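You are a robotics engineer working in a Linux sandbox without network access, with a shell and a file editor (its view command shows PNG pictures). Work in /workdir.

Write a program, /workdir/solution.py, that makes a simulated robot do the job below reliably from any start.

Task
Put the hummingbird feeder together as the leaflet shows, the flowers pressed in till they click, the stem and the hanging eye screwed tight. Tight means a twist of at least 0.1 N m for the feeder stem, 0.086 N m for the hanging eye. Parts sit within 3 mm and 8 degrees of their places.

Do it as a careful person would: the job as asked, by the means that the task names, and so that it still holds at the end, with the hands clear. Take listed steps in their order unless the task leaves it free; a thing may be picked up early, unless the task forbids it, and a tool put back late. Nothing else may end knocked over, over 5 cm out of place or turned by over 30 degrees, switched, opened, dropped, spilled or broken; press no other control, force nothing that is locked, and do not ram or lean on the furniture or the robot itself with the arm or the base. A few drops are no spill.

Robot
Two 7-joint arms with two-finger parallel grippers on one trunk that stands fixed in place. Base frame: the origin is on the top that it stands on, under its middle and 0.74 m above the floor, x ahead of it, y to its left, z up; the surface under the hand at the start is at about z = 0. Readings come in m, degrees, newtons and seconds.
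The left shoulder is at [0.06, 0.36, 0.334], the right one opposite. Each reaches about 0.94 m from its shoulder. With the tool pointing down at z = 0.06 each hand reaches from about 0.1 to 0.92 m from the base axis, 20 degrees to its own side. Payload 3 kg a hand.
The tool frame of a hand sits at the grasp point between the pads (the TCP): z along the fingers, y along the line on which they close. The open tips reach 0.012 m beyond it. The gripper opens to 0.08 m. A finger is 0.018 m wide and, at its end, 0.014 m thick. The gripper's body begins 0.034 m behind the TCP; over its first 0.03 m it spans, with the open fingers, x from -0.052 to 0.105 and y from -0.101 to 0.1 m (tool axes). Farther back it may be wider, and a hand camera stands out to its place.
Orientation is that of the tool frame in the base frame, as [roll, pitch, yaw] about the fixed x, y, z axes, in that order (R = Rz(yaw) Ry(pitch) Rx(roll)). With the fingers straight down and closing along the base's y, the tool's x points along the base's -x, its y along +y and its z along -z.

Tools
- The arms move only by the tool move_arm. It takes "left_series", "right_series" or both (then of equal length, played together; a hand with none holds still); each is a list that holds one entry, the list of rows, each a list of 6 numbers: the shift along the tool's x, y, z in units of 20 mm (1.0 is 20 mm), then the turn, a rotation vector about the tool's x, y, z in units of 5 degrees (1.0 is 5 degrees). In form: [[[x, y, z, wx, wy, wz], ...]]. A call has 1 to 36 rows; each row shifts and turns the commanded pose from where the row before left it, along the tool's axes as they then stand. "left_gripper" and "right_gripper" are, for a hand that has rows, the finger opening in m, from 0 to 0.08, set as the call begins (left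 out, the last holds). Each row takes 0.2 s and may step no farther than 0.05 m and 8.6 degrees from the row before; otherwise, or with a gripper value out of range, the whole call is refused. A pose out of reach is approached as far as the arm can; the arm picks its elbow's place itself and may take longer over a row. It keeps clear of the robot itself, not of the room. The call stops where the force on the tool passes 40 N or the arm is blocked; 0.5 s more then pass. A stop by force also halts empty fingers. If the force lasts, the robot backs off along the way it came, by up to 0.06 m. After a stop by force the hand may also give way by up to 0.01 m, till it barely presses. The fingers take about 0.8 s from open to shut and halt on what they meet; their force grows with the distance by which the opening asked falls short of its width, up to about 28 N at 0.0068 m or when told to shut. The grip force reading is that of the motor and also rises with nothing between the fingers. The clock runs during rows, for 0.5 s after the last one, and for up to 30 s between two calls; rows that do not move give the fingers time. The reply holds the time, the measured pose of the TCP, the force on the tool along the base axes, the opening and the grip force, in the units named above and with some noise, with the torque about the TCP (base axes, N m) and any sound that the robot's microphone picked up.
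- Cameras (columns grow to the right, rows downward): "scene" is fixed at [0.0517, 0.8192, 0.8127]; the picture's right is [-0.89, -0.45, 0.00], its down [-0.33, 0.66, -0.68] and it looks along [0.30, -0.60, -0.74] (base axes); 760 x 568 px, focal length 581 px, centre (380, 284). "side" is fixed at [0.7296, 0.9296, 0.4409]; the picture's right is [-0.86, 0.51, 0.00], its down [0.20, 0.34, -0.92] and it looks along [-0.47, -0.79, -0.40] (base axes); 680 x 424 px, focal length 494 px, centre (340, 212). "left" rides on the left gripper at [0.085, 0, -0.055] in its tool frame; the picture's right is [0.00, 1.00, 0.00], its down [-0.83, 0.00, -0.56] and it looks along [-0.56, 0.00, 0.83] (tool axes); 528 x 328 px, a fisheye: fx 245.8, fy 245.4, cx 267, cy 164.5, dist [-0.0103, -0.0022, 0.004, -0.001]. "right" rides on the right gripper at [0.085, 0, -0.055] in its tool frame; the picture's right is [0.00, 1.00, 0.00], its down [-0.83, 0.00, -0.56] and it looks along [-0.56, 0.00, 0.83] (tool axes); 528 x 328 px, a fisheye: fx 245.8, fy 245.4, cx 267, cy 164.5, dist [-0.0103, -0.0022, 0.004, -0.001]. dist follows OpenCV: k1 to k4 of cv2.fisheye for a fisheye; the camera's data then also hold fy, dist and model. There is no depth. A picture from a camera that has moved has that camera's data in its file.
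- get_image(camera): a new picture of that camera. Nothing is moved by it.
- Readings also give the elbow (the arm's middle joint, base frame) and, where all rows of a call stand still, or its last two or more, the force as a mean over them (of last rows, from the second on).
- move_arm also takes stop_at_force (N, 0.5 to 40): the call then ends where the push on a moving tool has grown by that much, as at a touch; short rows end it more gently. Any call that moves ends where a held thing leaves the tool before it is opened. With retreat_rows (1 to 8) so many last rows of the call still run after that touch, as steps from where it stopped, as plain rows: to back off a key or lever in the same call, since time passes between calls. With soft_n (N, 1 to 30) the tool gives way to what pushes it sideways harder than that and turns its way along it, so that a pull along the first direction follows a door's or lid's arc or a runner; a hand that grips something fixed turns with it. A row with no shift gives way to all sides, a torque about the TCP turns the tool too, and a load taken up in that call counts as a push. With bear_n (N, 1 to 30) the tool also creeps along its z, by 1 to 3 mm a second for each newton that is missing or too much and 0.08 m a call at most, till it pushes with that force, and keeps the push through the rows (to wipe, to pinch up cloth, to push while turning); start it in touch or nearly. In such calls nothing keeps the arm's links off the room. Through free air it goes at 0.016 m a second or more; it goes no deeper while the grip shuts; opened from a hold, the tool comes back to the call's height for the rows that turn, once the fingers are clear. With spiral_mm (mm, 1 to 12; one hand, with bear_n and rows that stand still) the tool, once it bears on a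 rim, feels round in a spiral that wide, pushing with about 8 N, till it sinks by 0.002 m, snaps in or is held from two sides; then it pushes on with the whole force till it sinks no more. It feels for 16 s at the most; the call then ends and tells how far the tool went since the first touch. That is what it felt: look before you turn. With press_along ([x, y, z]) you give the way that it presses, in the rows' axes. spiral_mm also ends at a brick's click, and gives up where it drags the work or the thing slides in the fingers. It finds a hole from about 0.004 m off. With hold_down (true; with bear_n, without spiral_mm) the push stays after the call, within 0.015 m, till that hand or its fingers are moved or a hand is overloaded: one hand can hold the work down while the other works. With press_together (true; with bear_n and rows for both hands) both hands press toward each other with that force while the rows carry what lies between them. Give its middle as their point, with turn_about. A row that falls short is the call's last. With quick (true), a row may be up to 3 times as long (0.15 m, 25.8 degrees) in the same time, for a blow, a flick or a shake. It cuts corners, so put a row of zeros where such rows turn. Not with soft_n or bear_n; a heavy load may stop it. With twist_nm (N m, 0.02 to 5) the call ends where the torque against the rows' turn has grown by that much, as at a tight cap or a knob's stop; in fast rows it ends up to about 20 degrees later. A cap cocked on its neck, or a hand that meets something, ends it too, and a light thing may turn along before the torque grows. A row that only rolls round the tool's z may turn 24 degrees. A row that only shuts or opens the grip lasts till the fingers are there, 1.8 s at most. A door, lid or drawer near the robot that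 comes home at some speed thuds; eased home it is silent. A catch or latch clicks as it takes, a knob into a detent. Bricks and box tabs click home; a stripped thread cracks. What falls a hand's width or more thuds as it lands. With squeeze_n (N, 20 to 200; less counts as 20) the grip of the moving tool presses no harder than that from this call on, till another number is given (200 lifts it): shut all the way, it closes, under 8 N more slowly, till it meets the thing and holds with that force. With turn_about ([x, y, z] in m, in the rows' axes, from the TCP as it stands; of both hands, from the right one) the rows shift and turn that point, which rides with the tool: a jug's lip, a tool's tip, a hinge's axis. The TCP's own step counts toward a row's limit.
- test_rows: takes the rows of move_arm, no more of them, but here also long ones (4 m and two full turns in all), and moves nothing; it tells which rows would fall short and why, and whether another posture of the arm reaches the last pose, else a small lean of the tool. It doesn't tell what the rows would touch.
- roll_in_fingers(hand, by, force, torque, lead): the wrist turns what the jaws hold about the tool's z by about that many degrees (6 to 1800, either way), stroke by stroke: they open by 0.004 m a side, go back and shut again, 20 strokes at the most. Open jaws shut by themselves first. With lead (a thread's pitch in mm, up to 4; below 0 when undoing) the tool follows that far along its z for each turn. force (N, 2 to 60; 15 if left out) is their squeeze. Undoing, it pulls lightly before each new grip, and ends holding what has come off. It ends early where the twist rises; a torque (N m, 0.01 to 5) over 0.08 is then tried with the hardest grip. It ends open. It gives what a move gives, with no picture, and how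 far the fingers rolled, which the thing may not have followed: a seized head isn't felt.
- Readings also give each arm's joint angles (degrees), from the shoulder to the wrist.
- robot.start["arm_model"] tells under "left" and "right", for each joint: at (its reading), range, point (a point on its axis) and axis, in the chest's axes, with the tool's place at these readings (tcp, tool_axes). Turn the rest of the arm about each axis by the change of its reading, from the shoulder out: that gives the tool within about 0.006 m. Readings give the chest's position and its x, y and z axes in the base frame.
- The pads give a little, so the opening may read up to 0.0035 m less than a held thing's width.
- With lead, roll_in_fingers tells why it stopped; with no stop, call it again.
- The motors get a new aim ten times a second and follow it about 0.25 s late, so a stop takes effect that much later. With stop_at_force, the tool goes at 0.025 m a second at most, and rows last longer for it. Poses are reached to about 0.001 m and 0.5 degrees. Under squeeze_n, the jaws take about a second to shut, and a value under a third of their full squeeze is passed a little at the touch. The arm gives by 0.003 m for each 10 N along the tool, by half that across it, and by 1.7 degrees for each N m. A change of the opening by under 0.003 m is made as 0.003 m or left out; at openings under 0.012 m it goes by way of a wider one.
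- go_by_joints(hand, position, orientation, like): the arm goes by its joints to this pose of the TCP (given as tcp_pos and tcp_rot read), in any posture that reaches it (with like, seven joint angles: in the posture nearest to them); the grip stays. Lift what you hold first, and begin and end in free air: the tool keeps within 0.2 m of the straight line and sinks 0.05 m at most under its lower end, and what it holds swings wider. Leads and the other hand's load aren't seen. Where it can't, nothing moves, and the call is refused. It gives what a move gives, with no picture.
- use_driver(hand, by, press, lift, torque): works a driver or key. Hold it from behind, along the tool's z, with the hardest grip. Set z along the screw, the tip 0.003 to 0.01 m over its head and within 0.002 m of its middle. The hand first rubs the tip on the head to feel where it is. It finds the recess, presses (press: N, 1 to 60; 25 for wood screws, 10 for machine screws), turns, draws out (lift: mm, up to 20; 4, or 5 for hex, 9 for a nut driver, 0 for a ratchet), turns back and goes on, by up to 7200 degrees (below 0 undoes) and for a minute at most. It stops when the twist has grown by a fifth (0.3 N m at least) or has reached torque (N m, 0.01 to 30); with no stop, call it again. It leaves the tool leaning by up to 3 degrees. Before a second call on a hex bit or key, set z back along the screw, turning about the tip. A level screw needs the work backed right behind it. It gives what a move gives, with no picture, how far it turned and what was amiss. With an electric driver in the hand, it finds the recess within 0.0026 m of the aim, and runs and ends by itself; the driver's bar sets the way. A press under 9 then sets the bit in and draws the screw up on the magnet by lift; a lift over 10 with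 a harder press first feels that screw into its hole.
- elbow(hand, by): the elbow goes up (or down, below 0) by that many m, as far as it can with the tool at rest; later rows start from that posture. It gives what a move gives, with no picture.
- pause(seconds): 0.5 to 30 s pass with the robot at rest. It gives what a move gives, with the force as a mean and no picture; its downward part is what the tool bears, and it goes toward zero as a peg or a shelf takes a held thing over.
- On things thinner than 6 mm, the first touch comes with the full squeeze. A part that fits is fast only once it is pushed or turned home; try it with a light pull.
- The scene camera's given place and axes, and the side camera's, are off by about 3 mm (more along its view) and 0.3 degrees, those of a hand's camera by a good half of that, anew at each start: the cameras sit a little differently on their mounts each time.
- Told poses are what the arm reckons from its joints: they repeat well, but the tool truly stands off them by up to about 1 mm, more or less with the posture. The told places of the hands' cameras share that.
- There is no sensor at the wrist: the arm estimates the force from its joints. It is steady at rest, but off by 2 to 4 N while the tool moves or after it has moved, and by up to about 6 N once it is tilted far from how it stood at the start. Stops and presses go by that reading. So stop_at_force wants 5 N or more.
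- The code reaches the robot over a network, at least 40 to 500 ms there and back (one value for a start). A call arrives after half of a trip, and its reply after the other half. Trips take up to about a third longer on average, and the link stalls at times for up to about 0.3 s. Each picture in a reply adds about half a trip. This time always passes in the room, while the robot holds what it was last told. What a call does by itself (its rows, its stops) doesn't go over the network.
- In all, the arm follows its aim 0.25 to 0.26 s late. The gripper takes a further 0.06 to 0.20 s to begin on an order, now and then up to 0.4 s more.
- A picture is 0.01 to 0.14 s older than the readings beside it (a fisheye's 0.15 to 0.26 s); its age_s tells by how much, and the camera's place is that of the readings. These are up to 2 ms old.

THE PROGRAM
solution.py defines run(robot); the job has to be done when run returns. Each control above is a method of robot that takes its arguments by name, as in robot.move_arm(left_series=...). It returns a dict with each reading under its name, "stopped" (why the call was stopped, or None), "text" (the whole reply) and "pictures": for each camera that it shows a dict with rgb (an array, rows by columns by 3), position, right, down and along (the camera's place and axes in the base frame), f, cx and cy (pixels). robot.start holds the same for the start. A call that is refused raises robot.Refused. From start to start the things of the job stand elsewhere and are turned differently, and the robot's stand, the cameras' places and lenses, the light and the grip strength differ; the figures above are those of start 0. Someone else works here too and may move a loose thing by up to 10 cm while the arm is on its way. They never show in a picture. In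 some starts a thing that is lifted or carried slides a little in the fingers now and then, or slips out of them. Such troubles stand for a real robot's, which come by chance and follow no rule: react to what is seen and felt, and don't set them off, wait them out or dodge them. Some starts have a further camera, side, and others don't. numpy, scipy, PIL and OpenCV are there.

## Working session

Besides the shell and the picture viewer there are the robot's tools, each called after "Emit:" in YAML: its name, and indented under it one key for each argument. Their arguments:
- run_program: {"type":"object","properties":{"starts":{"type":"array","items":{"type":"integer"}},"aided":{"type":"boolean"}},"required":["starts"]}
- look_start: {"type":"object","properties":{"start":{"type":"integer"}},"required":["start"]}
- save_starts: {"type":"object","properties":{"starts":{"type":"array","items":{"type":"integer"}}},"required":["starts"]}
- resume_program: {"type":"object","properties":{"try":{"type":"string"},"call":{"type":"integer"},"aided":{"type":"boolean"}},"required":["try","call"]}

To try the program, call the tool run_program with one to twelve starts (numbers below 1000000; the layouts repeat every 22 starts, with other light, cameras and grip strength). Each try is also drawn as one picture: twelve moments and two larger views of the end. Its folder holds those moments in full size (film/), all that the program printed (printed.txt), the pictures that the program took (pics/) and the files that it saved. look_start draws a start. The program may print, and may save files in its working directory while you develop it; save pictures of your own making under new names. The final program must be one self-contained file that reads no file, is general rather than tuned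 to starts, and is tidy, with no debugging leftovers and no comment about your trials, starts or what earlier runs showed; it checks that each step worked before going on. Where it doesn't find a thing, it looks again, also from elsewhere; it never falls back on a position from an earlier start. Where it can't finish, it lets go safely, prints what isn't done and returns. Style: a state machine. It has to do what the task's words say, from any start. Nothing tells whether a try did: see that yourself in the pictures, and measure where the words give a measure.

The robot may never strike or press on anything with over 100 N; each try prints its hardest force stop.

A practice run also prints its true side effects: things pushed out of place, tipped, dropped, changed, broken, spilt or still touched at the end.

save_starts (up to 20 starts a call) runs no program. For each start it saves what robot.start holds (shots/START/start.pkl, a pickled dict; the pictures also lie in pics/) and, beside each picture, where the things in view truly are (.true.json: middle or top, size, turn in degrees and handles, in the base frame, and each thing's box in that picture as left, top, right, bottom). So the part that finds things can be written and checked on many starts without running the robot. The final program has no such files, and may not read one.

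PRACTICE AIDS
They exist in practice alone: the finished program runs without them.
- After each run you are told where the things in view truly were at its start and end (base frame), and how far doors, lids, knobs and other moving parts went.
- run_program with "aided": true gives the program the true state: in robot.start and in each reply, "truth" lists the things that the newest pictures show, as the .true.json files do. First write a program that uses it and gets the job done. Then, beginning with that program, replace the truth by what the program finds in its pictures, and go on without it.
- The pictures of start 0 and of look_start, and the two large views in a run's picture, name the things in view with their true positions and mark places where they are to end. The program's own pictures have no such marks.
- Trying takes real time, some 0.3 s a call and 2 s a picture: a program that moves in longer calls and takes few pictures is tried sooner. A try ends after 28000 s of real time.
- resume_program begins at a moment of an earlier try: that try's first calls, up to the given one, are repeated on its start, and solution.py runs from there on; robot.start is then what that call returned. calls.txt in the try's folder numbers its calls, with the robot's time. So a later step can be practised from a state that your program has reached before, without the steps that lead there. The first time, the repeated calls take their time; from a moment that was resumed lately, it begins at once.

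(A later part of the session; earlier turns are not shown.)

```bash
cd /workdir; sed -n 380,700p src/p_job.py
```

```text
        rig, arms, world, step, hand = self.rig, self.arms, self.world, self.step, self.hand
        self.seating = plan_seat(rig, step, hand, self.load)
        if self.seating is None:
            return State.HAND_OVER
        rig.park(OTHER[hand])
        rig.travel(hand, self.seating.reach)
        entry = moved(world.base(step) @ self.seating.place, UP * (step.depth + 3 * MM))[:3, 3]
        if step.thread:
            arms.wind(hand, entry, min(20 - arms.wrist_room(hand, -1), -1))
        self.watch(entry)
        for height in (HOVER, 0.008):
            arms.line(hand, self.seat_pose(step.depth + height))
            rig.check_hold(hand)
            self.measure()
        arms.line(hand, self.seat_pose(step.depth + 3 * MM))
        return State.INSERT

    def watch(self, entry):
        """Puts the other hand's camera where it sees the point from the side."""
        rig, hand = self.rig, self.hand
        space = rig.space(OTHER[hand])
        way = [self.seat_pose(z) for z in np.linspace(self.seating.slide, self.step.depth + HOVER, 4)]
        holder = [body for T in way for body in hand_shapes(T, self.seating.opening)]
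        space.other_hand += holder + [(PALM, way[0] @ shift(z=-WITHDRAW))]
        if self.step.thread:
            space.other_hand += [(PALM, wound(way[0], entry, a)) for a in range(30, 360, 30)]
        low = self.seat_pose(self.step.depth)
        own = unit((apply(low, CAMERA_MOUNT[:3, 3]) - entry) * (1, 1, 0))
        for _ in range(9):
            reach = rig.viewpoint(
                space, entry, LOW_VIEWS, self.world.known() + hand_shapes(low, self.load.width),
                lambda eye: (1.5 * (own @ unit((eye - entry) * (1, 1, 0))) ** 2
                             + likeness(eye, entry, self.poor_views[-2:])))
            in_view = reach is not None and reach.cost < 7
            self.watching = in_view and rig.try_travel(OTHER[hand], reach)
            if self.watching or not in_view:
                break

    def both_views(self):
        hands = (self.hand, OTHER[self.hand]) if self.watching else (self.hand,)
        return [self.rig.look(hand) for hand in hands]

    def fit_with_base(self, fit, views):
        """Refines the fit of the part together with one of its base, which it gives."""
        shape = self.step.base
        under = Fit(shape, self.world.base(self.step), ON_TABLE)
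        refine([fit, under], views, [body for body in self.world.known([self.thing])
                                     if body[0] is not shape], slack=1.5)
        return under

    def measure(self):
        """Corrects the pose of the part in the hand and that of the feeder by new pictures."""
        views = self.both_views()
        self.find_load(views)
        tool = self.arms.tool(self.hand)
        held = self.load.fit(tool)
        under = self.fit_with_base(held, views)
        if held.supports.max() < 0.2 or (under.supports.max() < 0.28 and self.step.base is BASIN):
            self.poor_views += views[1:]
            raise Setback(f"the {self.step.part.name} and its place cannot be made out")
        if held.supports.max() > 0.4:
            self.load.T = inv(tool) @ held.T
        if under.supports.max() > 0.4 or self.step.base is BASIN:
            self.world.move_feeder(under.T @ inv(under.guess), held.T[:3, 3])
        else:
            self.world.follow_feeder(views)

    def height(self):
        """How far above its seat the part in the hand is."""
        return self.arms.tool(self.hand)[2, 3] - self.seat_pose(0)[2, 3]

    def insert(self):
        """Lowers the part into its place. If it meets the rim, it feels for the hole round it,
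        farthest along the pads, where the part may have slid. A thread is tried in any case."""
        arms, step, hand = self.arms, self.step, self.hand
        arms.clicks, clear = 0, step.depth + 3 * MM
        offsets = apply(turn(2, heading(arms.aim[hand][:, 1]) - 90), ROUND_HOLE + ROUND_HOLE[:1])
        for number, offset in enumerate(offsets):
            if number:
                clear = max(clear, self.height() + 3 * MM)
                arms.play(hand, [moved(arms.aim[hand], UP * 3 * MM),
                                 moved(self.seat_pose(clear), offset)])
                if number % 6 == 0:
                    self.measure()
                    arms.line(hand, moved(self.seat_pose(clear), offset))
            bottom = moved(self.seat_pose(self.seating.slide or -4 * MM), offset)
            arms.line(hand, bottom, GENTLE_STEP, stop_at_force=10)
            self.rig.check_hold(hand)
            entered = self.press_home() if step.part is FLOWERS else self.height() < step.entered
            if entered or (step.thread and number == len(ROUND_HOLE)):
                self.load.T = moved(self.load.T, -offset @ arms.aim[hand][:3, :3])
                return State.START_THREAD if step.thread else State.RELEASE
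        raise Setback(f"the {step.part.name} does not go into its place")

    def press_home(self):
        """Presses the flower down till it clicks; tells whether it did. Once its peg is in the
        port, it is pressed harder and harder, and taken anew in case it is wedged."""
        arms, hand = self.arms, self.hand
        for number, push in enumerate(FLOWER_PUSHES):
            if arms.clicks or (number and self.height() > self.step.entered):
                break
            if number > 1:
                arms.press(hand, 0)
                arms.grip(hand, self.load.width + 4 * MM)
                arms.shut(hand)
            arms.press(hand, push)
        arms.press(hand, 0)
        if arms.clicks:
            self.world.clicked_ports.append(self.seating.place)
        return arms.clicks > 0

    def stroke(self, axis, degrees, push, **options):
        """Turns the part in the fingers clockwise; the push keeps the feeder from turning along.
        Tells by how many degrees the hand went."""
        arms, hand = self.arms, self.hand
        arms.line(hand, moved(arms.aim[hand], -UP * push))
        turned = arms.wind(hand, axis, degrees, PITCH, **options)
        arms.relax(hand)
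        return turned

    def start_thread(self):
        """Gives the part its first stroke. If the thread has caught, the feeder comes along when
        the part is pulled up a little."""
        arms, world, step, hand = self.arms, self.world, self.step, self.hand
        turned = self.stroke((arms.aim[hand] @ self.load.T)[:3, 3], arms.wrist_room(hand, 1),
                             FIRM_PUSH)
        low, base = arms.aim[hand], world.base(step)
        arms.line(hand, moved(low, UP * PULL))
        views, blockers = self.both_views(), [b for b in world.known() if b[0] is not step.base]
        fit = max((refine([Fit(step.base, moved(base, UP * z), (1.5, 1.5, 3, 1, 1, 2))], views,
                          blockers, slack=1.5) for z in (0, PULL)), key=Fit.merit)
        if fit.supports.max() > 0.4 and fit.T[2, 3] - base[2, 3] < 0.35 * PULL:
            raise Setback(f"the thread of the {step.part.name} has not caught")
        arms.line(hand, low)
        self.load.thing.fast, self.load.thing.to_turn = False, step.thread.degrees + 30 - turned
        return State.RELEASE

    def release(self):
        """Lets go and draws the hand back."""
        load = self.load
        self.thing, load.thing.T = load.thing, self.seat_pose(0) @ load.T
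        self.rig.load[self.hand] = None
        (self.world.loose if self.thing.fast else self.world.seated).append(self.thing)
        self.let_go(self.seating.opening)
        self.seating = None
        return State.CHECK if self.thing.fast else State.SCREW

    def let_go(self, opening):
        arms, hand = self.arms, self.hand
        arms.grip(hand, opening)
        arms.line(hand, arms.aim[hand] @ shift(z=-WITHDRAW))
        arms.line(hand, moved(arms.aim[hand], UP * 0.02), opening=WIDE_OPEN)

    def check(self):
        """Looks whether the part sits in its place; if that is in doubt, it is inspected."""
        fit = Fit(self.thing.part.shape, self.thing.T, (3, 3, 3, 5, 5, 5))
        under = self.fit_with_base(fit, self.both_views())
        if under.supports.max() > 0.4:
            self.world.move_feeder(under.T @ inv(under.guess), fit.T[:3, 3])
        self.thing.T = fit.T
        return State.CHOOSE if fit.supports.max() > 0.45 and self.accept() else State.INSPECT

    def accept(self):
        """Counts the thing as seated if it is; tells whether."""
        if self.thing.part is not self.step.part or not self.world.seat(self.thing, self.step):
            return False
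        self.note_progress()
        return True

    def note_progress(self):
        self.effort = self.clearings = 0
        self.poor_views, self.rig.layings = [], []

    def come_to_thread(self, candidates):
        """Puts the open fingers round the part that stands on its thread."""
        rig, thing = self.rig, self.thing
        plan = plan_turning(rig, thing, candidates)
        if plan is None:
            raise Setback(f"there is no room to turn the {thing.part.name}")
        hand = self.hand = plan.hand
        rig.park(OTHER[hand])
        rig.travel(hand, plan.reach)
        for back in (0.03, 0.0):
            self.centre_fingers(plan, back)
        return plan

    def centre_fingers(self, plan, back=0.0):
        """Looks where the feeder stands now, and brings the fingers to their grip at the spin that
        the hand has, or that far short of it."""
        arms, hand, thing = self.arms, self.hand, self.thing
        self.world.follow_feeder([self.rig.look(hand)])
        arms.aim[hand] = arms.tool(hand)
        T = moved(thing.T @ plan.grip.T, UP * PITCH * max(thing.to_turn, 0) / 360)
        T = wound(T, thing.T[:3, 3], heading(T[:, 1]) - heading(arms.aim[hand][:, 1]))
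        if not arms.line(hand, T @ shift(z=-back), opening=plan.opening, stop_at_force=10):
            raise Setback(f"the fingers met something at the {thing.part.name}")

    def shut_on_thread(self, plan):
        self.arms.shut(self.hand, THREAD_SQUEEZE)
        if not -4 * MM < self.arms.opening(self.hand) - plan.grip.width < 3 * MM:
            raise Setback(f"the fingers missed the {self.thing.part.name}")

    def screw(self):
        """Runs the part down its thread, stroke by stroke."""
        arms, thing = self.arms, self.thing
        plan = self.come_to_thread(self.step.thread.running)
        hand = plan.hand
        while thing.to_turn > 0:
            lacking = thing.to_turn + 10 - arms.wrist_room(hand, 1)
            if lacking > 0:
                arms.wind(hand, thing.T[:3, 3], -min(lacking, arms.wrist_room(hand, -1)), step=20)
                self.centre_fingers(plan)
            self.shut_on_thread(plan)
            turned = self.stroke(thing.T[:3, 3], min(thing.to_turn + 1, arms.wrist_room(hand, 1)),
                                 FIRM_PUSH)
            thing.to_turn -= turned
            arms.grip(hand, plan.opening)
            if thing.to_turn > 0 and turned < 20:
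                raise Setback(f"the hand has no room to turn the {thing.part.name}")
        self.let_go(plan.opening)
        return State.TIGHTEN

    def tighten(self):
        """At the end of its thread the part takes the feeder along under a light push. It is then
        turned under a firm push till the pads slip, and the feeder is set back as it faced."""
        arms, world, thing = self.arms, self.world, self.thing
        plan = self.come_to_thread(self.step.thread.firm)
        hand, axis = plan.hand, thing.T[:3, 3]
        self.shut_on_thread(plan)
        arms.line(hand, moved(arms.aim[hand], -UP * LIGHT_PUSH))
        for _ in range(2):
            arms.wind(hand, axis, 24, PITCH, step=4)
            if world.follow_feeder([self.rig.look(hand)]) > 3:
                break
        else:
            thing.to_turn = 120.0
            arms.relax(hand)
            self.let_go(plan.opening)
            return State.SCREW
        self.stroke(thing.T[:3, 3], 22, FIRM_PUSH - LIGHT_PUSH, step=3)
        world.follow_feeder([self.rig.look(hand)])
        strayed, axis = min(wrap(self.facing - heading(world.basin[:, 0])), 60), thing.T[:3, 3]
        if strayed > 8:
            arms.line(hand, moved(arms.aim[hand], UP * PULL / 2))
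            world.move_feeder(wound(np.eye(4), axis, arms.wind(hand, axis, -strayed, step=4)), axis)
            arms.line(hand, moved(arms.aim[hand], -UP * PULL / 2))
        self.let_go(plan.opening)
        return State.CHECK_SCREW

    def check_screw(self):
        """Looks from the side whether the tight part has come down to its seat."""
        world, thing = self.world, self.thing
        world.follow_feeder([self.rig.look(self.hand)])
        view = self.look_at(thing, LOW_VIEWS, self.poor_views[-4:])
        fits = [Fit(thing.part.shape, thing.T @ turn(2, a), (1.5, 1.5, 3, 1, 1, 20))
                for a in range(0, max(thing.part.period, 1), 30)]
        fit, under = max(((fit, self.fit_with_base(fit, [view])) for fit in fits),
                         key=lambda pair: pair[0].merit())
        proud = (inv(under.T @ self.step.places[0]) @ fit.T)[2, 3]
        if fit.support < 0.3 or proud > 2.2 * MM:
            self.poor_views.append(view)
            thing.to_turn = 120.0
            raise Setback(f"the {thing.part.name} is not seen to be down on its seat")
        thing.fast = True
        self.note_progress()
        return State.CHOOSE

    def review(self):
        """After each step, looks whether the perches, which nothing holds down, are still there."""
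        self.steps_at_review = self.world.steps_left()
        nearer = "left" if self.world.basin[1, 3] > 0 else "right"
        lost = self.world.lost_perches(self.look_over_feeder(nearer))
        return State.SURVEY if lost else State.CHOOSE

    def recover(self):
        """Draws both hands back from whatever they are at, to look at everything anew. With a part
        in hand, every other try goes without that."""
        rig, arms = self.rig, self.arms
        if self.thing:
            self.troubles.append(self.thing.centre)
        for hand in sorted(HANDS, key=lambda hand: rig.load[hand] is not None):
            load, T = rig.load[hand], arms.tool(hand)
            if load:
                load.setbacks += 1
                rise = 0.03 * (T[2, 3] < 0.3)
                if self.seating:
                    rig.failed_poses.append((hand, self.seat_pose(0)))
                    rise = max(rise, self.step.depth + HOVER - self.height())
                arms.line(hand, moved(T, UP * rise))
            elif not rig.is_parked(hand):
                arms.relax(hand)
                arms.grip(hand, arms.opening(hand) + 8 * MM)
                arms.line(hand, T @ shift(z=-WITHDRAW), stop_at_force=15)
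                arms.grip(hand, WIDE_OPEN)
        self.seating = self.world.stuck = None
        at_once = any(load and load.setbacks % 2 for load in rig.load.values())
        return State.CHOOSE if at_once else State.SURVEY

    def finish(self):
        """Tells what is not done, lays down what is still held, and takes the hands clear."""
        for step in self.world.steps_left():
            print(f"Not done: {len(step.places) - self.world.count(step.part)} x {step.part.name}")
        if self.world.steps_left():
            print(f"The last setback: {self.setback}")
        self.effort = PATIENCE
        if any(self.rig.load.values()):
            with suppress(Setback):
                self.put_down()
        if any(self.rig.load.values()):
            T = self.arms.tool(self.hand)
            self.arms.line(self.hand, moved(T, -UP * T[2, 3]), stop_at_force=8)
            self.rig.load[self.hand] = None
            self.let_go(self.arms.opening(self.hand) + 9 * MM)
        for hand in HANDS:
            with suppress(Setback):
                self.rig.park(hand)
        return State.DONE


def run(robot):
    Job(robot).run()
```

```bash
cd /workdir; cat src/n_choose.py
```

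```text
# --------------------------------------------------------------------------------------------
# Choosing grips, seats and meeting places
# --------------------------------------------------------------------------------------------

STANDOFF = 0.07
HOVER = 0.04
WITHDRAW = 0.045
PINCH_LEANS = [(0, 0), (-22, 0), (22, 0), (-40, 0), (40, 0), (-55, 0),
               *product((0, -25, -48), (-14, 14))]
MEETING_POINTS = [(0.44, 0.0, 0.33), (0.5, 0.0, 0.39)]


class Plan:
    """A hand, the posture in which it starts, its opening, and what else a move needs."""

    def __init__(self, hand, reach, cost, opening, **more):
        self.hand, self.reach, self.cost, self.opening = hand, reach, cost, opening
        self.__dict__.update(more)


def shoulder(hand):
    return sided(hand, pose(SHOULDER))[:2, 3]


def openings(width):
    """The openings with which to come at something this wide, and their costs."""
    return [(round(min(width + 2 * slack * MM, WIDE_OPEN), 4), cost)
            for slack, cost in ((8, 0.0), (4.5, 0.15), (2.5, 0.45))]


def way_in(T):
    return np.array([T @ shift(z=-back) for back in (0, 0.012, 0.03)])


def own_gap(part, poses, opening):
    return shape_gap(carried(poses, hand_skin(round(opening, 4))), [(part.shape, np.eye(4))]).min()


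@lru_cache(maxsize=None)
def is_sound(part, grip):
    """Whether the fingers get to this grip and shut without meeting the part elsewhere."""
    return (own_gap(part, way_in(grip.T), openings(grip.width)[-1][0]) > 0
            and own_gap(part, grip.T, grip.width + 1.2 * MM) > 0)


def pinches(thing):
    """Grips from all sides above that catch whatever of the part comes between the pads."""
    shape, found = thing.part.shape, []
    cloud = apply(thing.T, shape.cloud)
    cores = thinned(np.array([shape.middle] + [solid.middle for solid in shape.solids]), 0.012)
    for core, yaw, (pitch, roll) in product(cores, range(0, 360, 15), PINCH_LEANS):
        T = pose(apply(thing.T, core)) @ turn(2, yaw) @ turn(1, pitch) @ turn(0, roll) @ DOWN
        tips = apply(T, [(x, y, 0.012) for x in (-0.009, 0.009) for y in (-0.032, 0.032)])
        T = T @ shift(z=min(0, (tips[:, 2].min() - cloud[:, 2].min() - 2 * MM) / -T[2, 2]))
        local = apply(inv(T), cloud)
        local = local[(np.abs(local[:, 0]) < 9.5 * MM) & (local[:, 2] < 12 * MM)]
        if len(local) < 30:
            continue
        low, high = local[:, 1].min(), local[:, 1].max()
        a, b = (local[np.abs(local[:, 1] - y) < 0.5 * MM].mean(axis=0) for y in (low, high))
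        skew, spare = angle(b - a, (0, 1, 0)), min(10 * MM - max(a[2], b[2]), 3 * MM)
        if skew < 35 and spare > 0 and high - low < 0.06:
            found.append(Grip(inv(thing.T) @ T @ shift(y=(low + high) / 2), round(high - low, 3),
                              0.02 * skew + 30 * max(abs(a[0]), abs(b[0])), False, spare))
    return found


def as_takeable(space, thing, grip):
    """The grip as it can be taken where the thing lies, as (added cost, grip, opening), or None."""
    last, narrowest = grip.backed(grip.spare), openings(grip.width)[-1][0]
    if space.hand_gap([thing.T @ last.T], narrowest)[0] < 0 or not is_sound(thing.part, grip):
        return None
    variants = [(grip.backed(by), opening, cost) for opening, cost in openings(grip.width)
                for by in np.linspace(0, grip.spare, 4)]
    for variant, opening, cost in sorted(variants, key=lambda v: v[0].cost + v[2]):
        gap = space.hand_gap(way_in(thing.T @ variant.T), opening).min()
        if gap > 1.0 * MM:
            return variant.cost - grip.cost + cost + 80 * max(0.004 - gap, 0), variant, opening
    return None


def ranked_grips(rig, thing, candidates):
    """The grips from above as (cost, cost of the best posture, hand, grip), the handiest first.
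    Those like one that has failed come last."""
    found = []
    for grip in candidates:
        T = thing.T @ grip.T
        if T[2, 2] > -0.3 or apply(T, PALM.corners)[:, 2].min() < 0 or shoulder_gap(T) < 0:
            continue
        for hand in HANDS:
            cost = grip.cost + 0.3 * (angle(T[:3, 2], -UP) / 45) ** 2 + 2 * rig.failures(hand, T)
            found.append((cost, posture_cost(postures(hand, T, step=10)).min(initial=np.inf), hand,
                          grip))
    return sorted((option for option in found if option[1] < np.inf),
                  key=lambda option: option[0] + 2 * option[1])


def lifted(T, rise=0.07):
    return moved(T, UP * rise)


def way_up(thing, T, rise):
    """The tool poses that lift the thing: first just off the table, and aslant if it lies so close
    to a shoulder that it would catch on the arm."""
    outward = min((thing.centre[:2] - shoulder(hand) for hand in HANDS), key=np.linalg.norm)
    lack = max(4 * MM - sleeve_gap(apply(thing.T, thing.part.shape.cloud)), 0)
    clear = moved(T, np.append(lack * unit(outward), 0))
    return [lifted(clear, 8 * MM + lack), lifted(clear, rise)]


def ways_onward(rig, thing):
    """What can be done with the thing once it is taken, the best first: (the planner for that,
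    a function that gives the grips, how many grips are enough to compare)."""
    every = thing.part.grips
    fitting = [grip for grip in every if grip.fitting]
    laying = [(plan_laying, lambda: every + pinches(thing) if thing.small else every, 4)]
    if rig.world.stuck and thing.part is not STEMS:
        return laying
    ways = [(plan_sweep, lambda: fitting[::4], 1) if rig.world.stuck
            else (plan_seat, lambda: fitting, 6)]
    if thing.T[2, 2] < 0.5 or not thing.small or rig.layings:
        ways.append((plan_meeting, lambda: every, 2))
    return ways + laying


def plan_fetch(rig, step, thing):
    """The best way to take the thing: to seat it at once, or else to hand it over, or else to
    lay it down in the open; the stem may serve as a rake. The plan's onward tells which."""
    spaces = {hand: rig.own_space(hand, [thing]) for hand in HANDS}
    on_feeder = np.linalg.norm((thing.centre - rig.world.basin[:3, 3])[:2]) < 0.02
    best, rise = None, max(0.07, on_feeder * (step.depth + 0.02))
    for number, (onward, candidates, enough) in enumerate(ways_onward(rig, thing)):
        tried = 0
        for cost, posture, hand, grip in ranked_grips(rig, thing, candidates()):
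            cost += 3 * number + 2 * len(rig.layings) * (onward is plan_laying)
            if tried > (enough if best and best.cost < 6 + 3 * number else 30) or (
                    best and cost + 2 * posture + 0.8 > best.cost):
                break
            room = as_takeable(spaces[hand], thing, grip)
            if room is None:
                continue
            cost, grip, opening = cost + room[0], *room[1:]
            T = thing.T @ grip.T
            reach = rig.reach(spaces[hand], T @ shift(z=-STANDOFF), [T, *way_up(thing, T, rise)])
            if reach is None or (best and cost + reach.cost + 0.5 > best.cost):
                continue
            tried += 1
            then = onward(rig, step, hand, Load(thing, inv(grip.T), grip.width))
            if then and (best is None or cost + reach.cost + then.cost < best.cost):
                best = Plan(hand, reach, cost + reach.cost + then.cost, opening, grip=grip,
                            onward=onward, rise=rise)
        if best and best.cost < 6 + 3 * number:
            break
    return best


def release_pose(step, seat, load, space):
    """How far above its seat the part has to be let go, and with which opening; None if the
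    hand finds no room there."""
    for slide in np.arange(0, step.part.slide + MM, 3 * MM):
        T = moved(seat @ inv(load.T), UP * slide)
        for opening, cost in openings(load.width)[1:]:
            gap = space.hand_gap(way_in(T), opening).min()
            if gap > 0.3 * MM and space.hand_gap([T], round(load.width, 4))[0] > 0.3 * MM:
                return slide, opening, cost + 25 * slide + 40 * max(0.004 - gap, 0)
    return None


def plan_seat(rig, step, hand, load):
    """The best free place and spin at which this hand can seat its load."""
    world, space = rig.world, rig.own_space(hand, [load.thing])
    base = world.base(step)
    places = [place @ spin for place in world.free_places(step) for spin in step.spins]
    natural = turn(2, heading(base[:2, 3] - shoulder(hand))) @ DOWN
    from_watcher = unit(base[:2, 3] - shoulder(OTHER[hand]))
    places.sort(key=lambda place: gap_between(base @ place @ inv(load.T), natural)[1])
    best, tried = None, 0
    for place in places[::max(1, len(places) // 24)]:
        release = release_pose(step, base @ place, load, space)
        if release is None:
            continue
        slide, opening, cost = release
        T = base @ place @ inv(load.T)
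        end, failures = moved(T, UP * slide), rig.failures(hand, T)
        cost += 1.5 * max(T[:2, 2] @ from_watcher - 0.2, 0) + failures
        reach = rig.reach(space, moved(T, UP * (step.depth + HOVER)),
                          [end, end @ shift(z=-WITHDRAW)], load.width, load.body())
        if reach:
            tried += not failures
            if best is None or cost + reach.cost < best.cost:
                best = Plan(hand, reach, cost + reach.cost, opening, place=place, slide=slide)
            if tried > 3:
                break
    return best


def second_grips(load):
    """The fitting grips that another hand can take on a held part, as (cost, grip, opening)."""
    part, found = load.thing.part, []
    first = inv(load.T)
    loose = round(load.width + 9 * MM, 4)
    holder = hand_shapes(first, load.width) + [
        body for T in way_in(first) for body in hand_shapes(T, loose)]
    for grip in sorted(part.grips, key=lambda grip: grip.cost):
        if grip.fitting and angle(grip.T[:3, 2], first[:3, 2]) > 60 and grip.cost < 0.2:
            grip, opening = grip.backed(1 * MM), openings(grip.width)[1][0]
            gap = shape_gap(carried(way_in(grip.T), hand_skin(opening)), holder).min()
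            if gap > 1.0 * MM and shape_gap(carried(grip.T, PALM_BALLS), holder) > -0.01:
                found.append((grip.cost + 100 * max(0.004 - gap, 0), grip, opening))
    return sorted(found, key=lambda option: option[0])


def plan_meeting(rig, step, giver, load):
    """Where both hands meet, and how the other one takes the part so that it can seat it."""
    taker, best, tried = OTHER[giver], None, 0
    spaces = {hand: rig.own_space(hand, [load.thing]) for hand in HANDS}
    onward = plan_laying if rig.world.stuck else plan_seat
    across = np.array([0.0, 1.0 if giver == "right" else -1.0, 0.0])
    for cost, grip, opening in second_grips(load)[:12]:
        seat = onward(rig, step, taker, Load(load.thing, inv(grip.T), grip.width))
        if seat is None:
            continue
        first, second = inv(load.T)[:3, 2], grip.T[:3, 2]
        pair = frame(grip.T[:3, 3], first - second, first + second + 1e-3 * grip.T[:3, 0])
        for point, swing in product(MEETING_POINTS, range(0, 360, 45)):
            if abs(wrap(swing - 45)) > 45 and angle(first, second) < 140:
                continue
            part_pose = frame(point, across, turn(1, -swing)[:3, :3] @ -UP) @ inv(pair)
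            give, take = part_pose @ inv(load.T), part_pose @ grip.T
            giving = rig.reach(spaces[giver], give, [give @ shift(z=-STANDOFF)], load.width,
                               load.body(), least=0.015)
            if giving is None or (best and cost + seat.cost + giving.cost > best.cost):
                continue
            space = rig.space(taker, [load.thing], giving.joints, load.width)
            taking = rig.reach(space, take @ shift(z=-STANDOFF), [take], opening)
            total = taking and cost + seat.cost + giving.cost + taking.cost
            if taking and (best is None or total < best.cost):
                best = Plan(taker, taking, total, opening, grip=grip, giving=giving)
        tried += 1
        if best and tried > 1:
            break
    return best


def elbow_room(space, xy, radius):
    """How much room is left at these places round a thing of that radius, and a hand above it."""
    rooms = [shape_gap(np.column_stack([xy, np.tile((z, needed), (len(xy), 1))])[:, None],
                       FIXTURES + space.obstacles) for z, needed in ((0.01, radius), (0.12, 0.06))]
    return np.minimum(*rooms)


def plan_laying(rig, step, hand, load):
    """A new place in the open where this hand can lay its load down, and where the other hand
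    gets to it too. A large part is laid as it lay before, if that can be done."""
    world, space, shape = rig.world, rig.own_space(hand, [load.thing]), load.thing.part.shape
    xy = np.mgrid[0.2:0.56:0.03, world.ends[0] + 0.12:world.ends[1] - 0.12:0.03].reshape(2, -1).T
    room = elbow_room(space, xy, shape.radius)
    own, other = (np.linalg.norm(xy - shoulder(h), axis=1) for h in (hand, OTHER[hand]))
    costs = (-30 * room + 4 * np.abs(own - 0.45) + np.linalg.norm(xy - load.thing.centre[:2], axis=1)
             + 8 * np.maximum(other - 0.66, 0) * (not world.stuck)
             + sum(np.linalg.norm(xy - place, axis=1) < 0.05 for place in rig.layings))
    as_taken, opening = load.thing.T @ inv(load.T), openings(load.width)[1][0]
    places = [*np.argsort(costs + 20 * (room < 5 * MM))[:12], *np.argsort(costs)[:60]]
    options = product(places, [T for T in (as_taken, DOWN) if T[2, 2] < -0.3], (0, 90, -90, 180))
    if not load.thing.small:
        options = sorted(options, key=lambda option: option[1] is DOWN)
    for index, attitude, spin in options:
        T = turn(2, heading(xy[index] - shoulder(hand)) + spin - heading(-attitude[:, 0])) @ attitude
        T = moved(T, np.append(xy[index] - apply(T @ load.T, shape.middle)[:2], 0))
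        lowest = min(apply(T @ load.T, shape.corners)[:, 2].min(),
                     apply(T, hand_skin(opening)[:, :3])[:, 2].min() - 2 * MM)
        T = moved(T, UP * (1.5 * MM - lowest))
        part = as_balls(apply(T @ load.T, shape.cloud), 4 * MM)
        if min(shape_gap(part, FIXTURES + space.obstacles),
               space.hand_gap(way_in(T), opening).min()) > 0:
            reach = rig.reach(space, lifted(T), [T, T @ shift(z=-WITHDRAW)], load.width, load.body())
            if reach and reach.cost < 3:
                return Plan(hand, reach, reach.cost, opening, T=T)
    return None


def pushes(space, thing):
    """The straight pushes that take the thing to where there is more room for a hand, and leave
    room behind it, the best first, as (the room gained, the direction, the length)."""
    lengths, radius = np.arange(0, 0.131, 0.01), 0.8 * thing.part.shape.radius
    found = []
    for direction in range(0, 360, 15):
        way = turn(2, direction)[:2, 0]
        if sleeve_gap(thing.centre[:2] - np.outer(lengths[:5], way)) < 5 * MM:
            continue
        xy = thing.centre[:2] + np.outer(lengths, way)
        room = elbow_room(space, xy, radius)
        free = np.logical_and.accumulate(room > min(room[0], 0) - 2 * MM)
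        ease = np.minimum.reduce([room + 0.025, xy[:, 0] - 0.06, *(
            np.linalg.norm(xy - shoulder(hand), axis=1) - 0.14 for hand in HANDS)])
        gains = (ease - ease[0] - 0.05 * lengths) * free
        found.append((gains.max(), direction, lengths[np.argmax(gains)]))
    return sorted((push for push in found if push[0] > 0.01), reverse=True)


def helpers(rig, thing):
    """What can be taken hold of to make room for a stuck thing, the likeliest to help first: the
    feeder beside it, its close neighbours, the stem as a rake, and small things farther off."""
    world = rig.world
    gaps = {other: other.distance(thing.centre) for other in world.loose if other is not thing}
    for other in gaps:
        if other.part is STEMS and pushes(rig.own_space("left", [thing, other]), thing):
            gaps[other] = min(gaps[other], 0.03)
    beside_feeder = 0.07 < np.linalg.norm((thing.centre - world.basin[:3, 3])[:2]) < 0.16
    near = [other for other in gaps if gaps[other] <= (0.1 if other.small else 0.03)]
    return ([world.handle()] if beside_feeder else []) + sorted(near, key=gaps.get)


def plan_sweep(rig, step, hand, load):
    """How the hand can push the stuck thing into the open with the nut of the stem that it holds.
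    The nut's low edge aims a little inside of the thing's middle, so that the thing slides off
    outward if at all. A small thing that lies close behind it is pushed too."""
    thing, best = rig.world.stuck, None
    heap = [other for other in rig.world.loose
            if other.small and np.linalg.norm(other.centre - thing.centre) < 0.05] or [thing]
    space, bodies = rig.own_space(hand, [load.thing, *heap]), [other.body() for other in heap]
    cloud = np.concatenate([apply(T, shape.cloud) for shape, T in bodies]) - thing.centre
    rake = as_balls(thinned(STEM.cloud, 4 * MM), 0)
    outward = turn(2, heading(thing.centre[:2] - shoulder(hand)))
    for gain, direction, length in pushes(rig.own_space(hand, [load.thing, thing]), thing)[:8]:
        way, across = turn(2, direction)[:3, :2].T
        behind = -(cloud[np.abs(cloud @ across) < 0.022] @ way).min()
        nut = (thing.centre - way * (behind + 0.02)) * (1, 1, 0)
        run_up = max(behind - 0.8 * thing.part.shape.radius, 0) + 0.008
        gain -= 0.015 * rig.failures(hand, pose(nut))
        for share, lean, side, spin in product((1, 0.5, 0), (25, 42), (0, -35, 35, -70, 70), SIDES):
            leaning, sag = outward @ turn(2, side), 13 * MM * np.sin(np.radians(lean))
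            cost = 40 * (0.07 - gain) + lean / 45 * (1 + max(leaning[:3, 0] @ way, 0)) + 1 - share
            if best and cost + 0.5 > best.cost:
                continue
            aside = -share * (sag * leaning[:3, 0] + 3 * MM * outward[:3, 0]) @ across
            start = (pose(nut + aside * across + UP * (4 * MM + sag))
                     @ leaning @ turn(1, lean) @ turn(2, spin))
            end = moved(start, way * (run_up + length))
            first, last = start @ inv(load.T), end @ inv(load.T)
            swept = carried(np.array([start, *between(start, end, 0.01)]), rake)
            if (min(space.room_gap(swept).min(), space.room_gap(swept[0], bodies)) < 3 * MM
                    or sleeve_gap(swept).min() < 0
                    or space.hand_gap(between(first, last), round(load.width, 4)).min() < 5 * MM):
                continue
            poses = [lifted(first), first, last]
            reach = rig.reach(space, moved(poses[0], 0.04 * outward[:3, 0]), poses + [lifted(last)],
                              load.width, load.body())
            if reach and (best is None or cost + reach.cost < best.cost):
                best = Plan(hand, reach, cost + reach.cost, None, poses=poses, nut=pose(nut), way=way,
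                            length=length)
    return best


def cramping(xy):
    """By how much these places are too close to the robot for working all round the feeder."""
    lacks = [0.3 - np.linalg.norm(xy - shoulder(hand), axis=-1) for hand in HANDS]
    return np.maximum(np.max([*lacks, 0.22 - np.linalg.norm(xy, axis=-1)], axis=0), 0)


def plan_slide(rig, handle):
    """How a hand can move the feeder by this part, straight to a less cramped place and away from
    the stuck thing. Held high up, it tips least if the fingers close along the way."""
    world = rig.world
    feeder = [BASIN, *world.seated]
    outline = apply(world.basin, thinned(np.concatenate(
        [BASIN.cloud, *(apply(place, PERCH.cloud) for place in STEPS[0].places)]), 0.01))
    lengths = np.arange(0, 0.121, 0.01)
    ways = turn(2, np.arange(0, 360, 10))[:, None, :3, 0] * lengths[:, None]
    room = shape_gap(as_balls(outline, 0) + np.insert(ways, 3, 0, axis=-1)[:, :, None],
                     FIXTURES + world.obstacles(feeder))
    free = np.logical_and.accumulate(room > min(room[0, 0], 0.02) - 2 * MM, axis=1)
    xy = world.basin[:2, 3] + ways[..., :2]
    lacks = cramping(xy) + 2 * np.maximum(xy[..., 0] - max(xy[0, 0, 0], 0.45), 0)
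    if world.stuck:
        lacks += np.maximum(0.18 - np.linalg.norm(xy - world.stuck.centre[:2], axis=-1), 0)
    gains = (lacks[0, 0] - lacks - 0.4 * lengths) * free
    if gains.max() < 0.01:
        return None
    way, plans = ways.reshape(-1, 3)[np.argmax(gains)], []
    spaces = {hand: rig.own_space(hand, feeder) for hand in HANDS}
    steady = [grip for grip in handle.part.grips if grip.fitting and (
        handle.T[2, 3] < 0.05 or abs((handle.T @ grip.T)[:3, 1] @ unit(way)) > 0.9)]
    for cost, _, hand, grip in ranked_grips(rig, handle, steady)[:16]:
        T, opening = handle.T @ grip.T, openings(grip.width)[0][0]
        ends = [T, moved(T, way), moved(T, way) @ shift(z=-WITHDRAW)]
        reach = spaces[hand].hand_gap(between(*ends[:2]), opening).min() > 3 * MM and rig.reach(
            spaces[hand], T @ shift(z=-STANDOFF), ends)
        if reach:
            plans.append(Plan(hand, reach, cost + reach.cost, opening, grip=grip, way=way))
    return min(plans, key=lambda plan: plan.cost, default=None)


def plan_turning(rig, thing, candidates):
    """The best way to get hold of a part on its thread, with room to turn it some way."""
    spaces = {hand: rig.own_space(hand, [thing]) for hand in HANDS}
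    best, tried = None, 0
    for cost, _, hand, grip in ranked_grips(rig, thing, candidates):
        room = as_takeable(spaces[hand], thing, grip)
        T = thing.T @ grip.T
        way = [T, wound(T, thing.T[:3, 3], 70)]
        reach = room and spaces[hand].hand_gap(between(*way), room[2]).min() > 0 and rig.reach(
            spaces[hand], T @ shift(z=-STANDOFF), way)
        if reach:
            tried += 1
            cost += room[0] + reach.cost + 0.5 * rig.is_parked(hand)
            if best is None or cost < best.cost:
                best = Plan(hand, reach, cost, room[2], grip=grip)
            if tried > 7:
                break
    return best
```

```bash
cd /workdir; cat src/m_rig.py; cat src/i_world.py
```

```text
# --------------------------------------------------------------------------------------------
# The arms in the room: safe moves and looks
# --------------------------------------------------------------------------------------------

PARKING = {"left": (0.3, 0.58), "right": (0.3, -0.58)}
AS_TAKEN, SLID = (0.8, 0.8, 0.6, 0.6, 0.6, 3), (2, 0.5, 2, 0.8, 6, 3)


def overlook(x, y, yaw=0):
    """The tool pose whose camera looks down on this place from high up."""
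    return (shift(x, y, 0.46) @ turn(2, yaw) @ turn(1, CAMERA_SLANT - 5) @ DOWN
            @ pose(-CAMERA_MOUNT[:3, 3]))


class Load:
    """A thing in a hand, its pose in the tool frame now and as it was taken, and the opening that
    held it at first."""

    def __init__(self, thing, T, width):
        self.thing, self.T, self.taken, self.width = thing, T, T, width
        self.setbacks = 0

    def body(self):
        return self.thing.part.shape, self.T

    def expect(self, tool, T, sigma):
        """A fit that expects the thing at this pose in the tool frame. The spin of a part that is
        nearly round is never well known."""
        part = self.thing.part
        fit = Fit(part.shape, tool @ T, sigma, tool[:3, :3])
        if 0 < part.period < 360:
            fit.stiffness[3:, 3:] @= np.eye(3) - 0.85 * np.outer(fit.T[:3, 2], fit.T[:3, 2])
        return fit

    def fit(self, tool):
        """A fit that expects the thing to sit in the fingers as it was taken."""
        fit = self.expect(tool, self.taken, AS_TAKEN)
        fit.T = tool @ self.T
        return fit


class Rig:
    def __init__(self, robot):
        self.arms, self.world = Arms(robot), World()
        self.load = dict.fromkeys(HANDS)
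        self.shunned, self.refused = ({hand: [] for hand in HANDS} for _ in range(2))
        self.failed_poses, self.layings = [], []
        self.parking = {}
        for hand in HANDS:
            options = postures(hand, overlook(*PARKING[hand]))
            self.parking[hand] = Reach(options[np.argmin(posture_cost(options))], 0.0)

    def hand_bodies(self, hand):
        T, load = self.arms.tool(hand), self.load[hand]
        return hand_shapes(T, self.arms.opening(hand)) + (
            [(load.body()[0], T @ load.T)] if load else [])

    def space(self, hand, without=(), other_joints=None, other_opening=WIDE_OPEN):
        """The room for this arm, with the other one as it stands, or in the given posture."""
        other = OTHER[hand]
        if other_joints is None:
            other_joints, bodies = self.arms.joints(other), self.hand_bodies(other)
        else:
            bodies = hand_shapes(tool_pose(other, other_joints), other_opening)
        return Space(hand, self.world.obstacles(without), self.world.wall,
                     robot_balls(other, other_joints, WIDE_OPEN)[0], bodies)

    def own_space(self, hand, without=()):
        """The room for this arm once the other one is parked."""
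        return self.space(hand, without, self.parking[OTHER[hand]].joints)

    def dislike(self, hand):
        """A cost for postures like those to which no way was found."""
        return lambda joints: sum(5.0 * (np.abs(joints - bad).max(axis=1) < 30)
                                  for bad in self.shunned[hand])

    def failures(self, hand, T):
        """How often the hand has been at about this pose in vain."""
        return sum(hand == other and np.less(gap_between(T, F), (0.015, 25)).all()
                   for other, F in self.failed_poses)

    def reach(self, space, start, ends=(), opening=WIDE_OPEN, load=None, **options):
        return find_reach(space, self.arms.joints(space.hand), start, list(ends), opening, load,
                          self.dislike(space.hand), **options)

    def viewpoint(self, space, point, choices, screens, penalty=None):
        return find_view(space, self.arms.joints(space.hand), point, choices, screens, penalty,
                         self.dislike(space.hand))

    def try_travel(self, hand, reach):
        """Goes through free air to the posture of the reach; tells whether there was a way."""
        arms, load = self.arms, self.load[hand]
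        if np.abs(reach.joints - arms.joints(hand)).max() < 1:
            return True
        for _ in range(6):
            route = find_route(self.space(hand), arms.joints(hand), reach.joints,
                               arms.opening(hand), load and load.body(), self.refused[hand])
            if route is None:
                break
            for goal in route:
                leg = np.array([arms.joints(hand), goal])
                if not all(self.swing(hand, joints) for joints in short_legs(hand, *leg)):
                    self.refused[hand].append(leg)
                    break
            else:
                return True
        self.shunned[hand].append(reach.joints)
        return False

    def travel(self, hand, reach):
        if reach is None or not self.try_travel(hand, reach):
            raise NoWay(f"the {hand} arm has no way for its next move")

    def swing(self, hand, joints):
        """Goes to the posture by the joints; tells whether the robot agreed to."""
        if not self.arms.swing(hand, joints):
            return False
        self.check_hold(hand)
        if self.arms.reply["stopped"]:
            raise Setback(f"the {hand} arm was stopped: {self.arms.reply['stopped']}")
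        return True

    def check_hold(self, hand):
        load = self.load[hand]
        if load and self.arms.opening(hand) < min(0.4 * load.width, 2 * MM):
            self.load[hand] = None
            raise Setback(f"the {load.thing.part.name} has left the fingers")

    def is_parked(self, hand):
        return gap_between(self.arms.tool(hand), overlook(*PARKING[hand]))[0] < 0.01

    def park(self, hand):
        """Takes the arm out of the way; if the other one blocks it, that one goes first."""
        if not self.is_parked(hand) and not self.try_travel(hand, self.parking[hand]):
            self.travel(OTHER[hand], self.parking[OTHER[hand]])
            self.travel(hand, self.parking[hand])

    def look(self, hand):
        """A picture of that hand's camera, taken at rest."""
        arms, other = self.arms, OTHER[hand]
        picture = arms.picture(hand)
        blockers = [(PALM_BODY, arms.tool(hand)), (PALM, arms.tool(other)), *FIXTURES,
                    *((FINGER_SHADOW, arms.tool(h) @ F)
                      for h in HANDS for F in finger_poses(arms.opening(h)))]
        balls = np.concatenate([robot_balls(h, arms.joints(h), WIDE_OPEN)[0] for h in HANDS])
        return View(picture, arms.tool(hand) @ arms.mount[hand], blockers, balls)


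# --------------------------------------------------------------------------------------------
# What is known about the table
# --------------------------------------------------------------------------------------------

SMALL_PARTS = {"red": ((PERCHES,), 30 * MM), "brass": ((FLOWERS, EYES), 21 * MM),
               "green": ((BEADS, MOATS), 34 * MM)}
LUMP = Shape("dark", [lathe([(30, -12), (30, 28)], 10)], spacing=20)
UNSEEN = Shape("dark", [box((130, 800), (-1000, 1000), (0, 160)), Solid(
    [(x, y, z) for y in (-1000, 1000) for x, z in ((520, 0), (640, 270), (800, 270), (800, 0))])],
    spacing=300)
NEXT_TABLE = Shape("dark", [box((-300, 900), (0, 600), (0, 250))], spacing=300)


class Thing:
    """A part at a pose, or, unless posed, just a patch of colour that may be one of some kinds.
    A part on a thread is not fast till it is tight; it has so many degrees yet to turn."""

    def __init__(self, kinds, T, posed=True):
        self.kinds, self.T, self.posed = kinds, T, posed
        self.fast, self.to_turn = True, 0.0

    @property
    def part(self):
        return self.kinds[0]

    @property
    def centre(self):
        return apply(self.T, self.part.shape.middle) if self.posed else self.T[:3, 3]

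    @property
    def small(self):
        return self.part not in (COVERS, GUARDS, STEMS)

    def body(self):
        return self.part.shape if self.posed else LUMP, self.T

    def distance(self, point):
        return self.body()[0].distance(apply(inv(self.T), [point]))[0]


class World:
    """The poses of the leaflet, the block and the basin, the loose parts and the seated ones, and
    the loose part that is stuck where no hand can take it, while room is being made for it."""

    def __init__(self):
        self.leaflet = self.block = self.basin = None
        self.ends = None
        self.loose, self.seated, self.clicked_ports = [], [], []
        self.stuck = None

    @property
    def wall(self):
        return 0.76 if self.leaflet is None else self.leaflet[0, 3] + LEAFLET_DEPTH * MM + 0.01

    def count(self, part):
        return sum(thing.part is part and thing.fast for thing in self.seated)

    def steps_left(self):
        return [step for step in STEPS if self.count(step.part) < len(step.places)]

    def wanted(self, kinds):
        return tuple(part for part in kinds if any(step.part is part for step in self.steps_left()))

    def base(self, step):
        """The pose of what the part of this step goes on."""
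        return next(T for shape, T in self.feeder() if shape is step.base)

    def feeder(self):
        return [(BASIN, self.basin)] + [thing.body() for thing in self.seated]

    def handle(self):
        """The part by which the whole feeder can be moved."""
        return next((thing for part in (MOATS, STEMS, COVERS) for thing in self.seated
                     if thing.part is part), Thing((BASINS,), self.basin))

    def free_places(self, step):
        taken = [thing.T[:3, 3] for thing in self.seated if thing.part is step.part]
        return [place for place in step.places if all(
            np.linalg.norm(apply(self.base(step), place[:3, 3]) - p) > 0.02 for p in taken)]

    def seat(self, thing, step):
        """Counts the loose thing as seated if it lies in one of the step's free places; a flower
        only in a port where it was heard to click."""
        places = [place for place in self.free_places(step) if step.part is not FLOWERS
                  or any(gap_between(place, port)[0] < MM for port in self.clicked_ports)]
        for place, spin in product(places, step.spins):
            seat = self.base(step) @ place @ spin
            off = inv(seat) @ thing.T
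            if step.spins is ANY_SPIN:
                seat = seat @ turn(2, heading(off[:, 0]))
            apart = apply(thing.T, step.part.shape.middle) - apply(seat, step.part.shape.middle)
            if np.linalg.norm(apart) < 3 * MM and gap_between(seat, thing.T)[1] < 8:
                thing.T = seat
                self.loose.remove(thing)
                self.seated.append(thing)
                return True
        return False

    def over_basin(self, xy):
        return np.linalg.norm(xy - self.basin[:2, 3], axis=-1) < 0.076

    def known(self, without=()):
        """The (shape, pose) of everything whose pose is known. The basin counts as solid unless
        what is left out lies in it."""
        hollow = not self.count(COVERS) and any(
            thing in without and thing.small and self.over_basin(thing.centre[:2])
            for thing in self.loose)
        fixed = [(LEAFLET, self.leaflet), (BLOCK, self.block),
                 (HOLLOW_BASIN if hollow else BASIN, self.basin)]
        return [(shape, T) for shape, T in fixed if T is not None and shape not in without] + [
            thing.body() for thing in self.seated + self.loose
            if thing.posed and thing not in without]

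    def obstacles(self, without=()):
        found = self.known(without) + [thing.body() for thing in self.loose
                                       if not thing.posed and thing not in without]
        if self.ends is None:
            return found + [(UNSEEN, np.eye(4))]
        if any(shape is HOLLOW_BASIN for shape, _ in found):
            found.append((BASIN_BOTTOM, self.basin))
        return found + [(NEXT_TABLE, shift(y=self.ends[0] - 0.7)),
                        (NEXT_TABLE, shift(y=self.ends[1] + 0.1))]

    def ground(self, xy):
        """The height of what a loose part lies on at these places."""
        points = np.concatenate([xy, np.full(np.shape(xy)[:-1] + (1,), 0.01)], axis=-1)
        z = np.zeros(points.shape[:-1])
        if self.block is not None:
            z[BLOCK.distance(apply(inv(self.block), points)) < 0] = BLOCK_TOP * MM
        z[self.over_basin(xy)] = (BASIN_RIM + COVER_PLATE if self.count(COVERS) else BASIN_FLOOR) * MM
        return z

    def move_feeder(self, D, point):
        """Moves the basin and all that is seated on it as D moves that point of the feeder; it
        stays level and on the table."""
        former = self.basin
        self.basin = moved(wound(former, point, -heading(D[:, 0])), apply(D, point) - point)
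        self.basin[2, 3] = np.clip(self.basin[2, 3], -MM, MM)
        for thing in self.seated:
            thing.T = self.basin @ inv(former) @ thing.T

    def chart(self, views, colour=None, without=(), **region):
        """A chart of the robot's own table, without the leaflet and the known things of a colour."""
        hidden = [(shape, T) for shape, T in self.known(without)
                  if shape.colour == colour or shape is LEAFLET]
        roof = [thing.body() for thing in self.seated if thing.part is GUARDS and colour]
        chart = Chart(views, hidden + roof, **region)
        chart.valid = (chart.xy[..., 1] > self.ends[0]) & (chart.xy[..., 1] < self.ends[1])
        for shape, T in hidden:
            if shape in (LEAFLET, BLOCK, COVER):
                chart.valid &= ~chart.covered(shape, T, T[2, 3] + 2 * MM, 8 * MM)
        return chart

    def survey(self, views):
        """Finds everything anew in views of the whole table."""
        self.loose, self.leaflet, self.block = [], None, None
        self.ends = table_ends(Chart(views))
        chart = self.chart(views)
        self.leaflet, self.block = (fit.T if fit else None
                                    for fit in (find_leaflet(chart), find_block(chart)))
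        chart = self.chart(views)
        self.locate_feeder(chart)
        self.look_into_seat(views)
        used = [thing.part for thing in self.seated + self.loose]
        if COVERS not in used:
            self.add(COVERS, find_cover(chart))
        if GUARDS not in used:
            self.add(GUARDS, find_guard(self.chart(views, "red"), self.known()))
        if all(thing.fast for thing in self.seated):
            for thing in self.lost_perches(views):
                self.seated.remove(thing)
        if STEMS not in used:
            chart = self.chart(views, "brass")
            self.add(STEMS, find_standing_stem(chart, self.ground, self.known())
                     or find_lying_stem(chart, self.ground, self.known()))
        self.restock(views)

    def add(self, part, fit):
        if fit:
            self.loose.append(Thing((part,), fit.T))

    def look_into_seat(self, views):
        """The next part may have slipped from the fingers right onto the stem."""
        for step in self.steps_left()[:1]:
            if step.base is STEM:
                fit = best_fit(step.part.shape, [self.base(step) @ step.places[0]], views,
                               self.known(), (2, 2, 3, 2, 2, 2))
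                if fit.support > 0.55:
                    self.add(step.part, fit)
                    self.seat(self.loose[-1], step)

    def locate_feeder(self, chart):
        T = None if self.count(COVERS) else find_basin(chart)
        if T is None and len(self.seated) > 2:
            T = find_covered_basin(chart)
        if T is None:
            raise Setback("the basin is not to be seen")
        if self.basin is None:
            self.basin = frame(T[:3, 3], UP, T[:3, 1])
        self.move_feeder(self.feeder_motion(T), self.basin[:3, 3])
        if self.count(COVERS):
            self.follow_feeder(chart.views)

    def feeder_motion(self, T):
        """How the basin has moved if it is seen at this pose. It looks the same after a quarter
        turn, and is likelier to have been taken along clockwise than the other way."""
        likely = self.basin @ turn(2, -20)
        return min(T @ QUARTERS, key=lambda T: gap_between(T, likely)[1]) @ inv(self.basin)

    def follow_feeder(self, views):
        """Corrects the pose of the feeder by its cover and perches; tells by how many degrees it
        has turned clockwise."""
        blockers = [body for body in self.known() if body[0] not in (BASIN, COVER, PERCH)]
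        for spins in ((0, 6, 12), range(0, 90, 6)):
            fit = best_fit(COVER_AND_PERCHES, [self.basin @ turn(2, -a) for a in spins], views,
                           blockers)
            if fit.support > 0.55:
                break
        if fit.support < 0.3:
            raise Setback("the feeder cannot be made out")
        D = self.feeder_motion(fit.T)
        self.move_feeder(D, apply(self.basin, COVER_AND_PERCHES.middle))
        return -heading(D[:, 0])

    def lost_perches(self, views):
        """The seated perches that these views do not show in their sockets, unless the cover or
        the guard lies over them."""
        discs = [thing.centre for thing in self.loose if thing.part in (COVERS, GUARDS)]
        bare = [thing for thing in self.seated if thing.part is PERCHES
                and all(np.linalg.norm(disc - thing.centre) > 0.095 for disc in discs)]
        return [thing for thing in bare if best_fit(
            PERCH, [thing.T], views, self.known([thing]), (2, 2, 1, 2, 2, 3)).support < 0.4]

    def restock(self, views, middle=None, radius=0.13):
        """Lists the patches of colour that no known thing explains, all over the table or round
        a point, and strikes off the small things that are plainly gone."""
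        region = {} if middle is None else dict(low=middle[:2] - radius - 0.04,
                                                high=middle[:2] + radius + 0.04)

        def within(point):
            return middle is None or np.linalg.norm((point - middle)[:2]) < radius

        for thing in self.loose:
            thing.kinds = self.wanted(thing.kinds) or thing.kinds
        for colour, (kinds, size) in SMALL_PARTS.items():
            kinds = self.wanted(kinds)
            if not kinds:
                continue
            small = [thing for thing in self.loose if thing.part in kinds and within(thing.centre)]
            chart = self.chart(views, colour, small, **region)
            z = self.ground(chart.xy) + 0.012
            image = chart.map(colour, z, 3)
            for thing in small:
                if chart.area(image, thing.centre, 0.7 * size) < 25 and all(
                        view.seen(thing.centre[None], self.known([thing]))[0] for view in views):
                    self.loose.remove(thing)
            listed = [thing for thing in self.loose if thing.part in kinds]
            for spot in filter(within, chart.spots(image, z, size)):
                if all(np.linalg.norm((thing.centre - spot)[:2]) > size for thing in listed):
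                    self.loose.append(Thing(kinds, pose(spot), posed=False))
                    continue
                thing = min(listed, key=lambda thing: np.linalg.norm((thing.centre - spot)[:2]))
                if not thing.posed:
                    thing.T = pose(spot)

    def identify(self, thing, views):
        """Finds out what the thing is and how it lies; tells whether the views show that. Unless
        they show it well, it may still be of its other kinds."""
        blockers = self.known([thing])
        ground = float(self.ground(thing.centre[:2]))
        fits = [find_pose(part, thing.centre, views, blockers, ground, [thing.T][:thing.posed])
                for part in thing.kinds]
        fit, part = max(zip(fits, thing.kinds), key=lambda pair: pair[0].score * pair[0].support)
        if fit.support < (0.4 if fit.purities.mean() > 0.3 else 0.7):
            return False
        sure = fit.support > 0.6 and fit.purities.mean() > 0.5
        thing.kinds = (part, *(other for other in thing.kinds if other is not part and not sure))
        thing.T, thing.posed = self.rested(part, fit.T), True
        self.loose = [other for other in self.loose
                      if other.posed or thing.small or thing.distance(other.centre) > 0.01]
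        return True

    def rested(self, part, T):
        """The pose, made level and set on the ground if it is nearly so."""
        about = pose(part.shape.middle)
        if part is BEADS and T[2, 2] < 0:
            T = T @ about @ FLIP @ inv(about)
        if angle(T[:3, 2], UP * np.sign(T[2, 2])) < {PERCHES: 0, STEMS: 0, BEADS: 15}.get(part, 5):
            T = frame(apply(T, part.shape.middle), UP * np.sign(T[2, 2]), T[:3, 1]) @ inv(about)
        corners = apply(T, part.shape.corners)
        lowest = corners[np.argmin(corners[:, 2])]
        drop = lowest[2] - self.ground(lowest[:2])
        return moved(T, -UP * drop) if abs(drop) < 3 * MM else T
```

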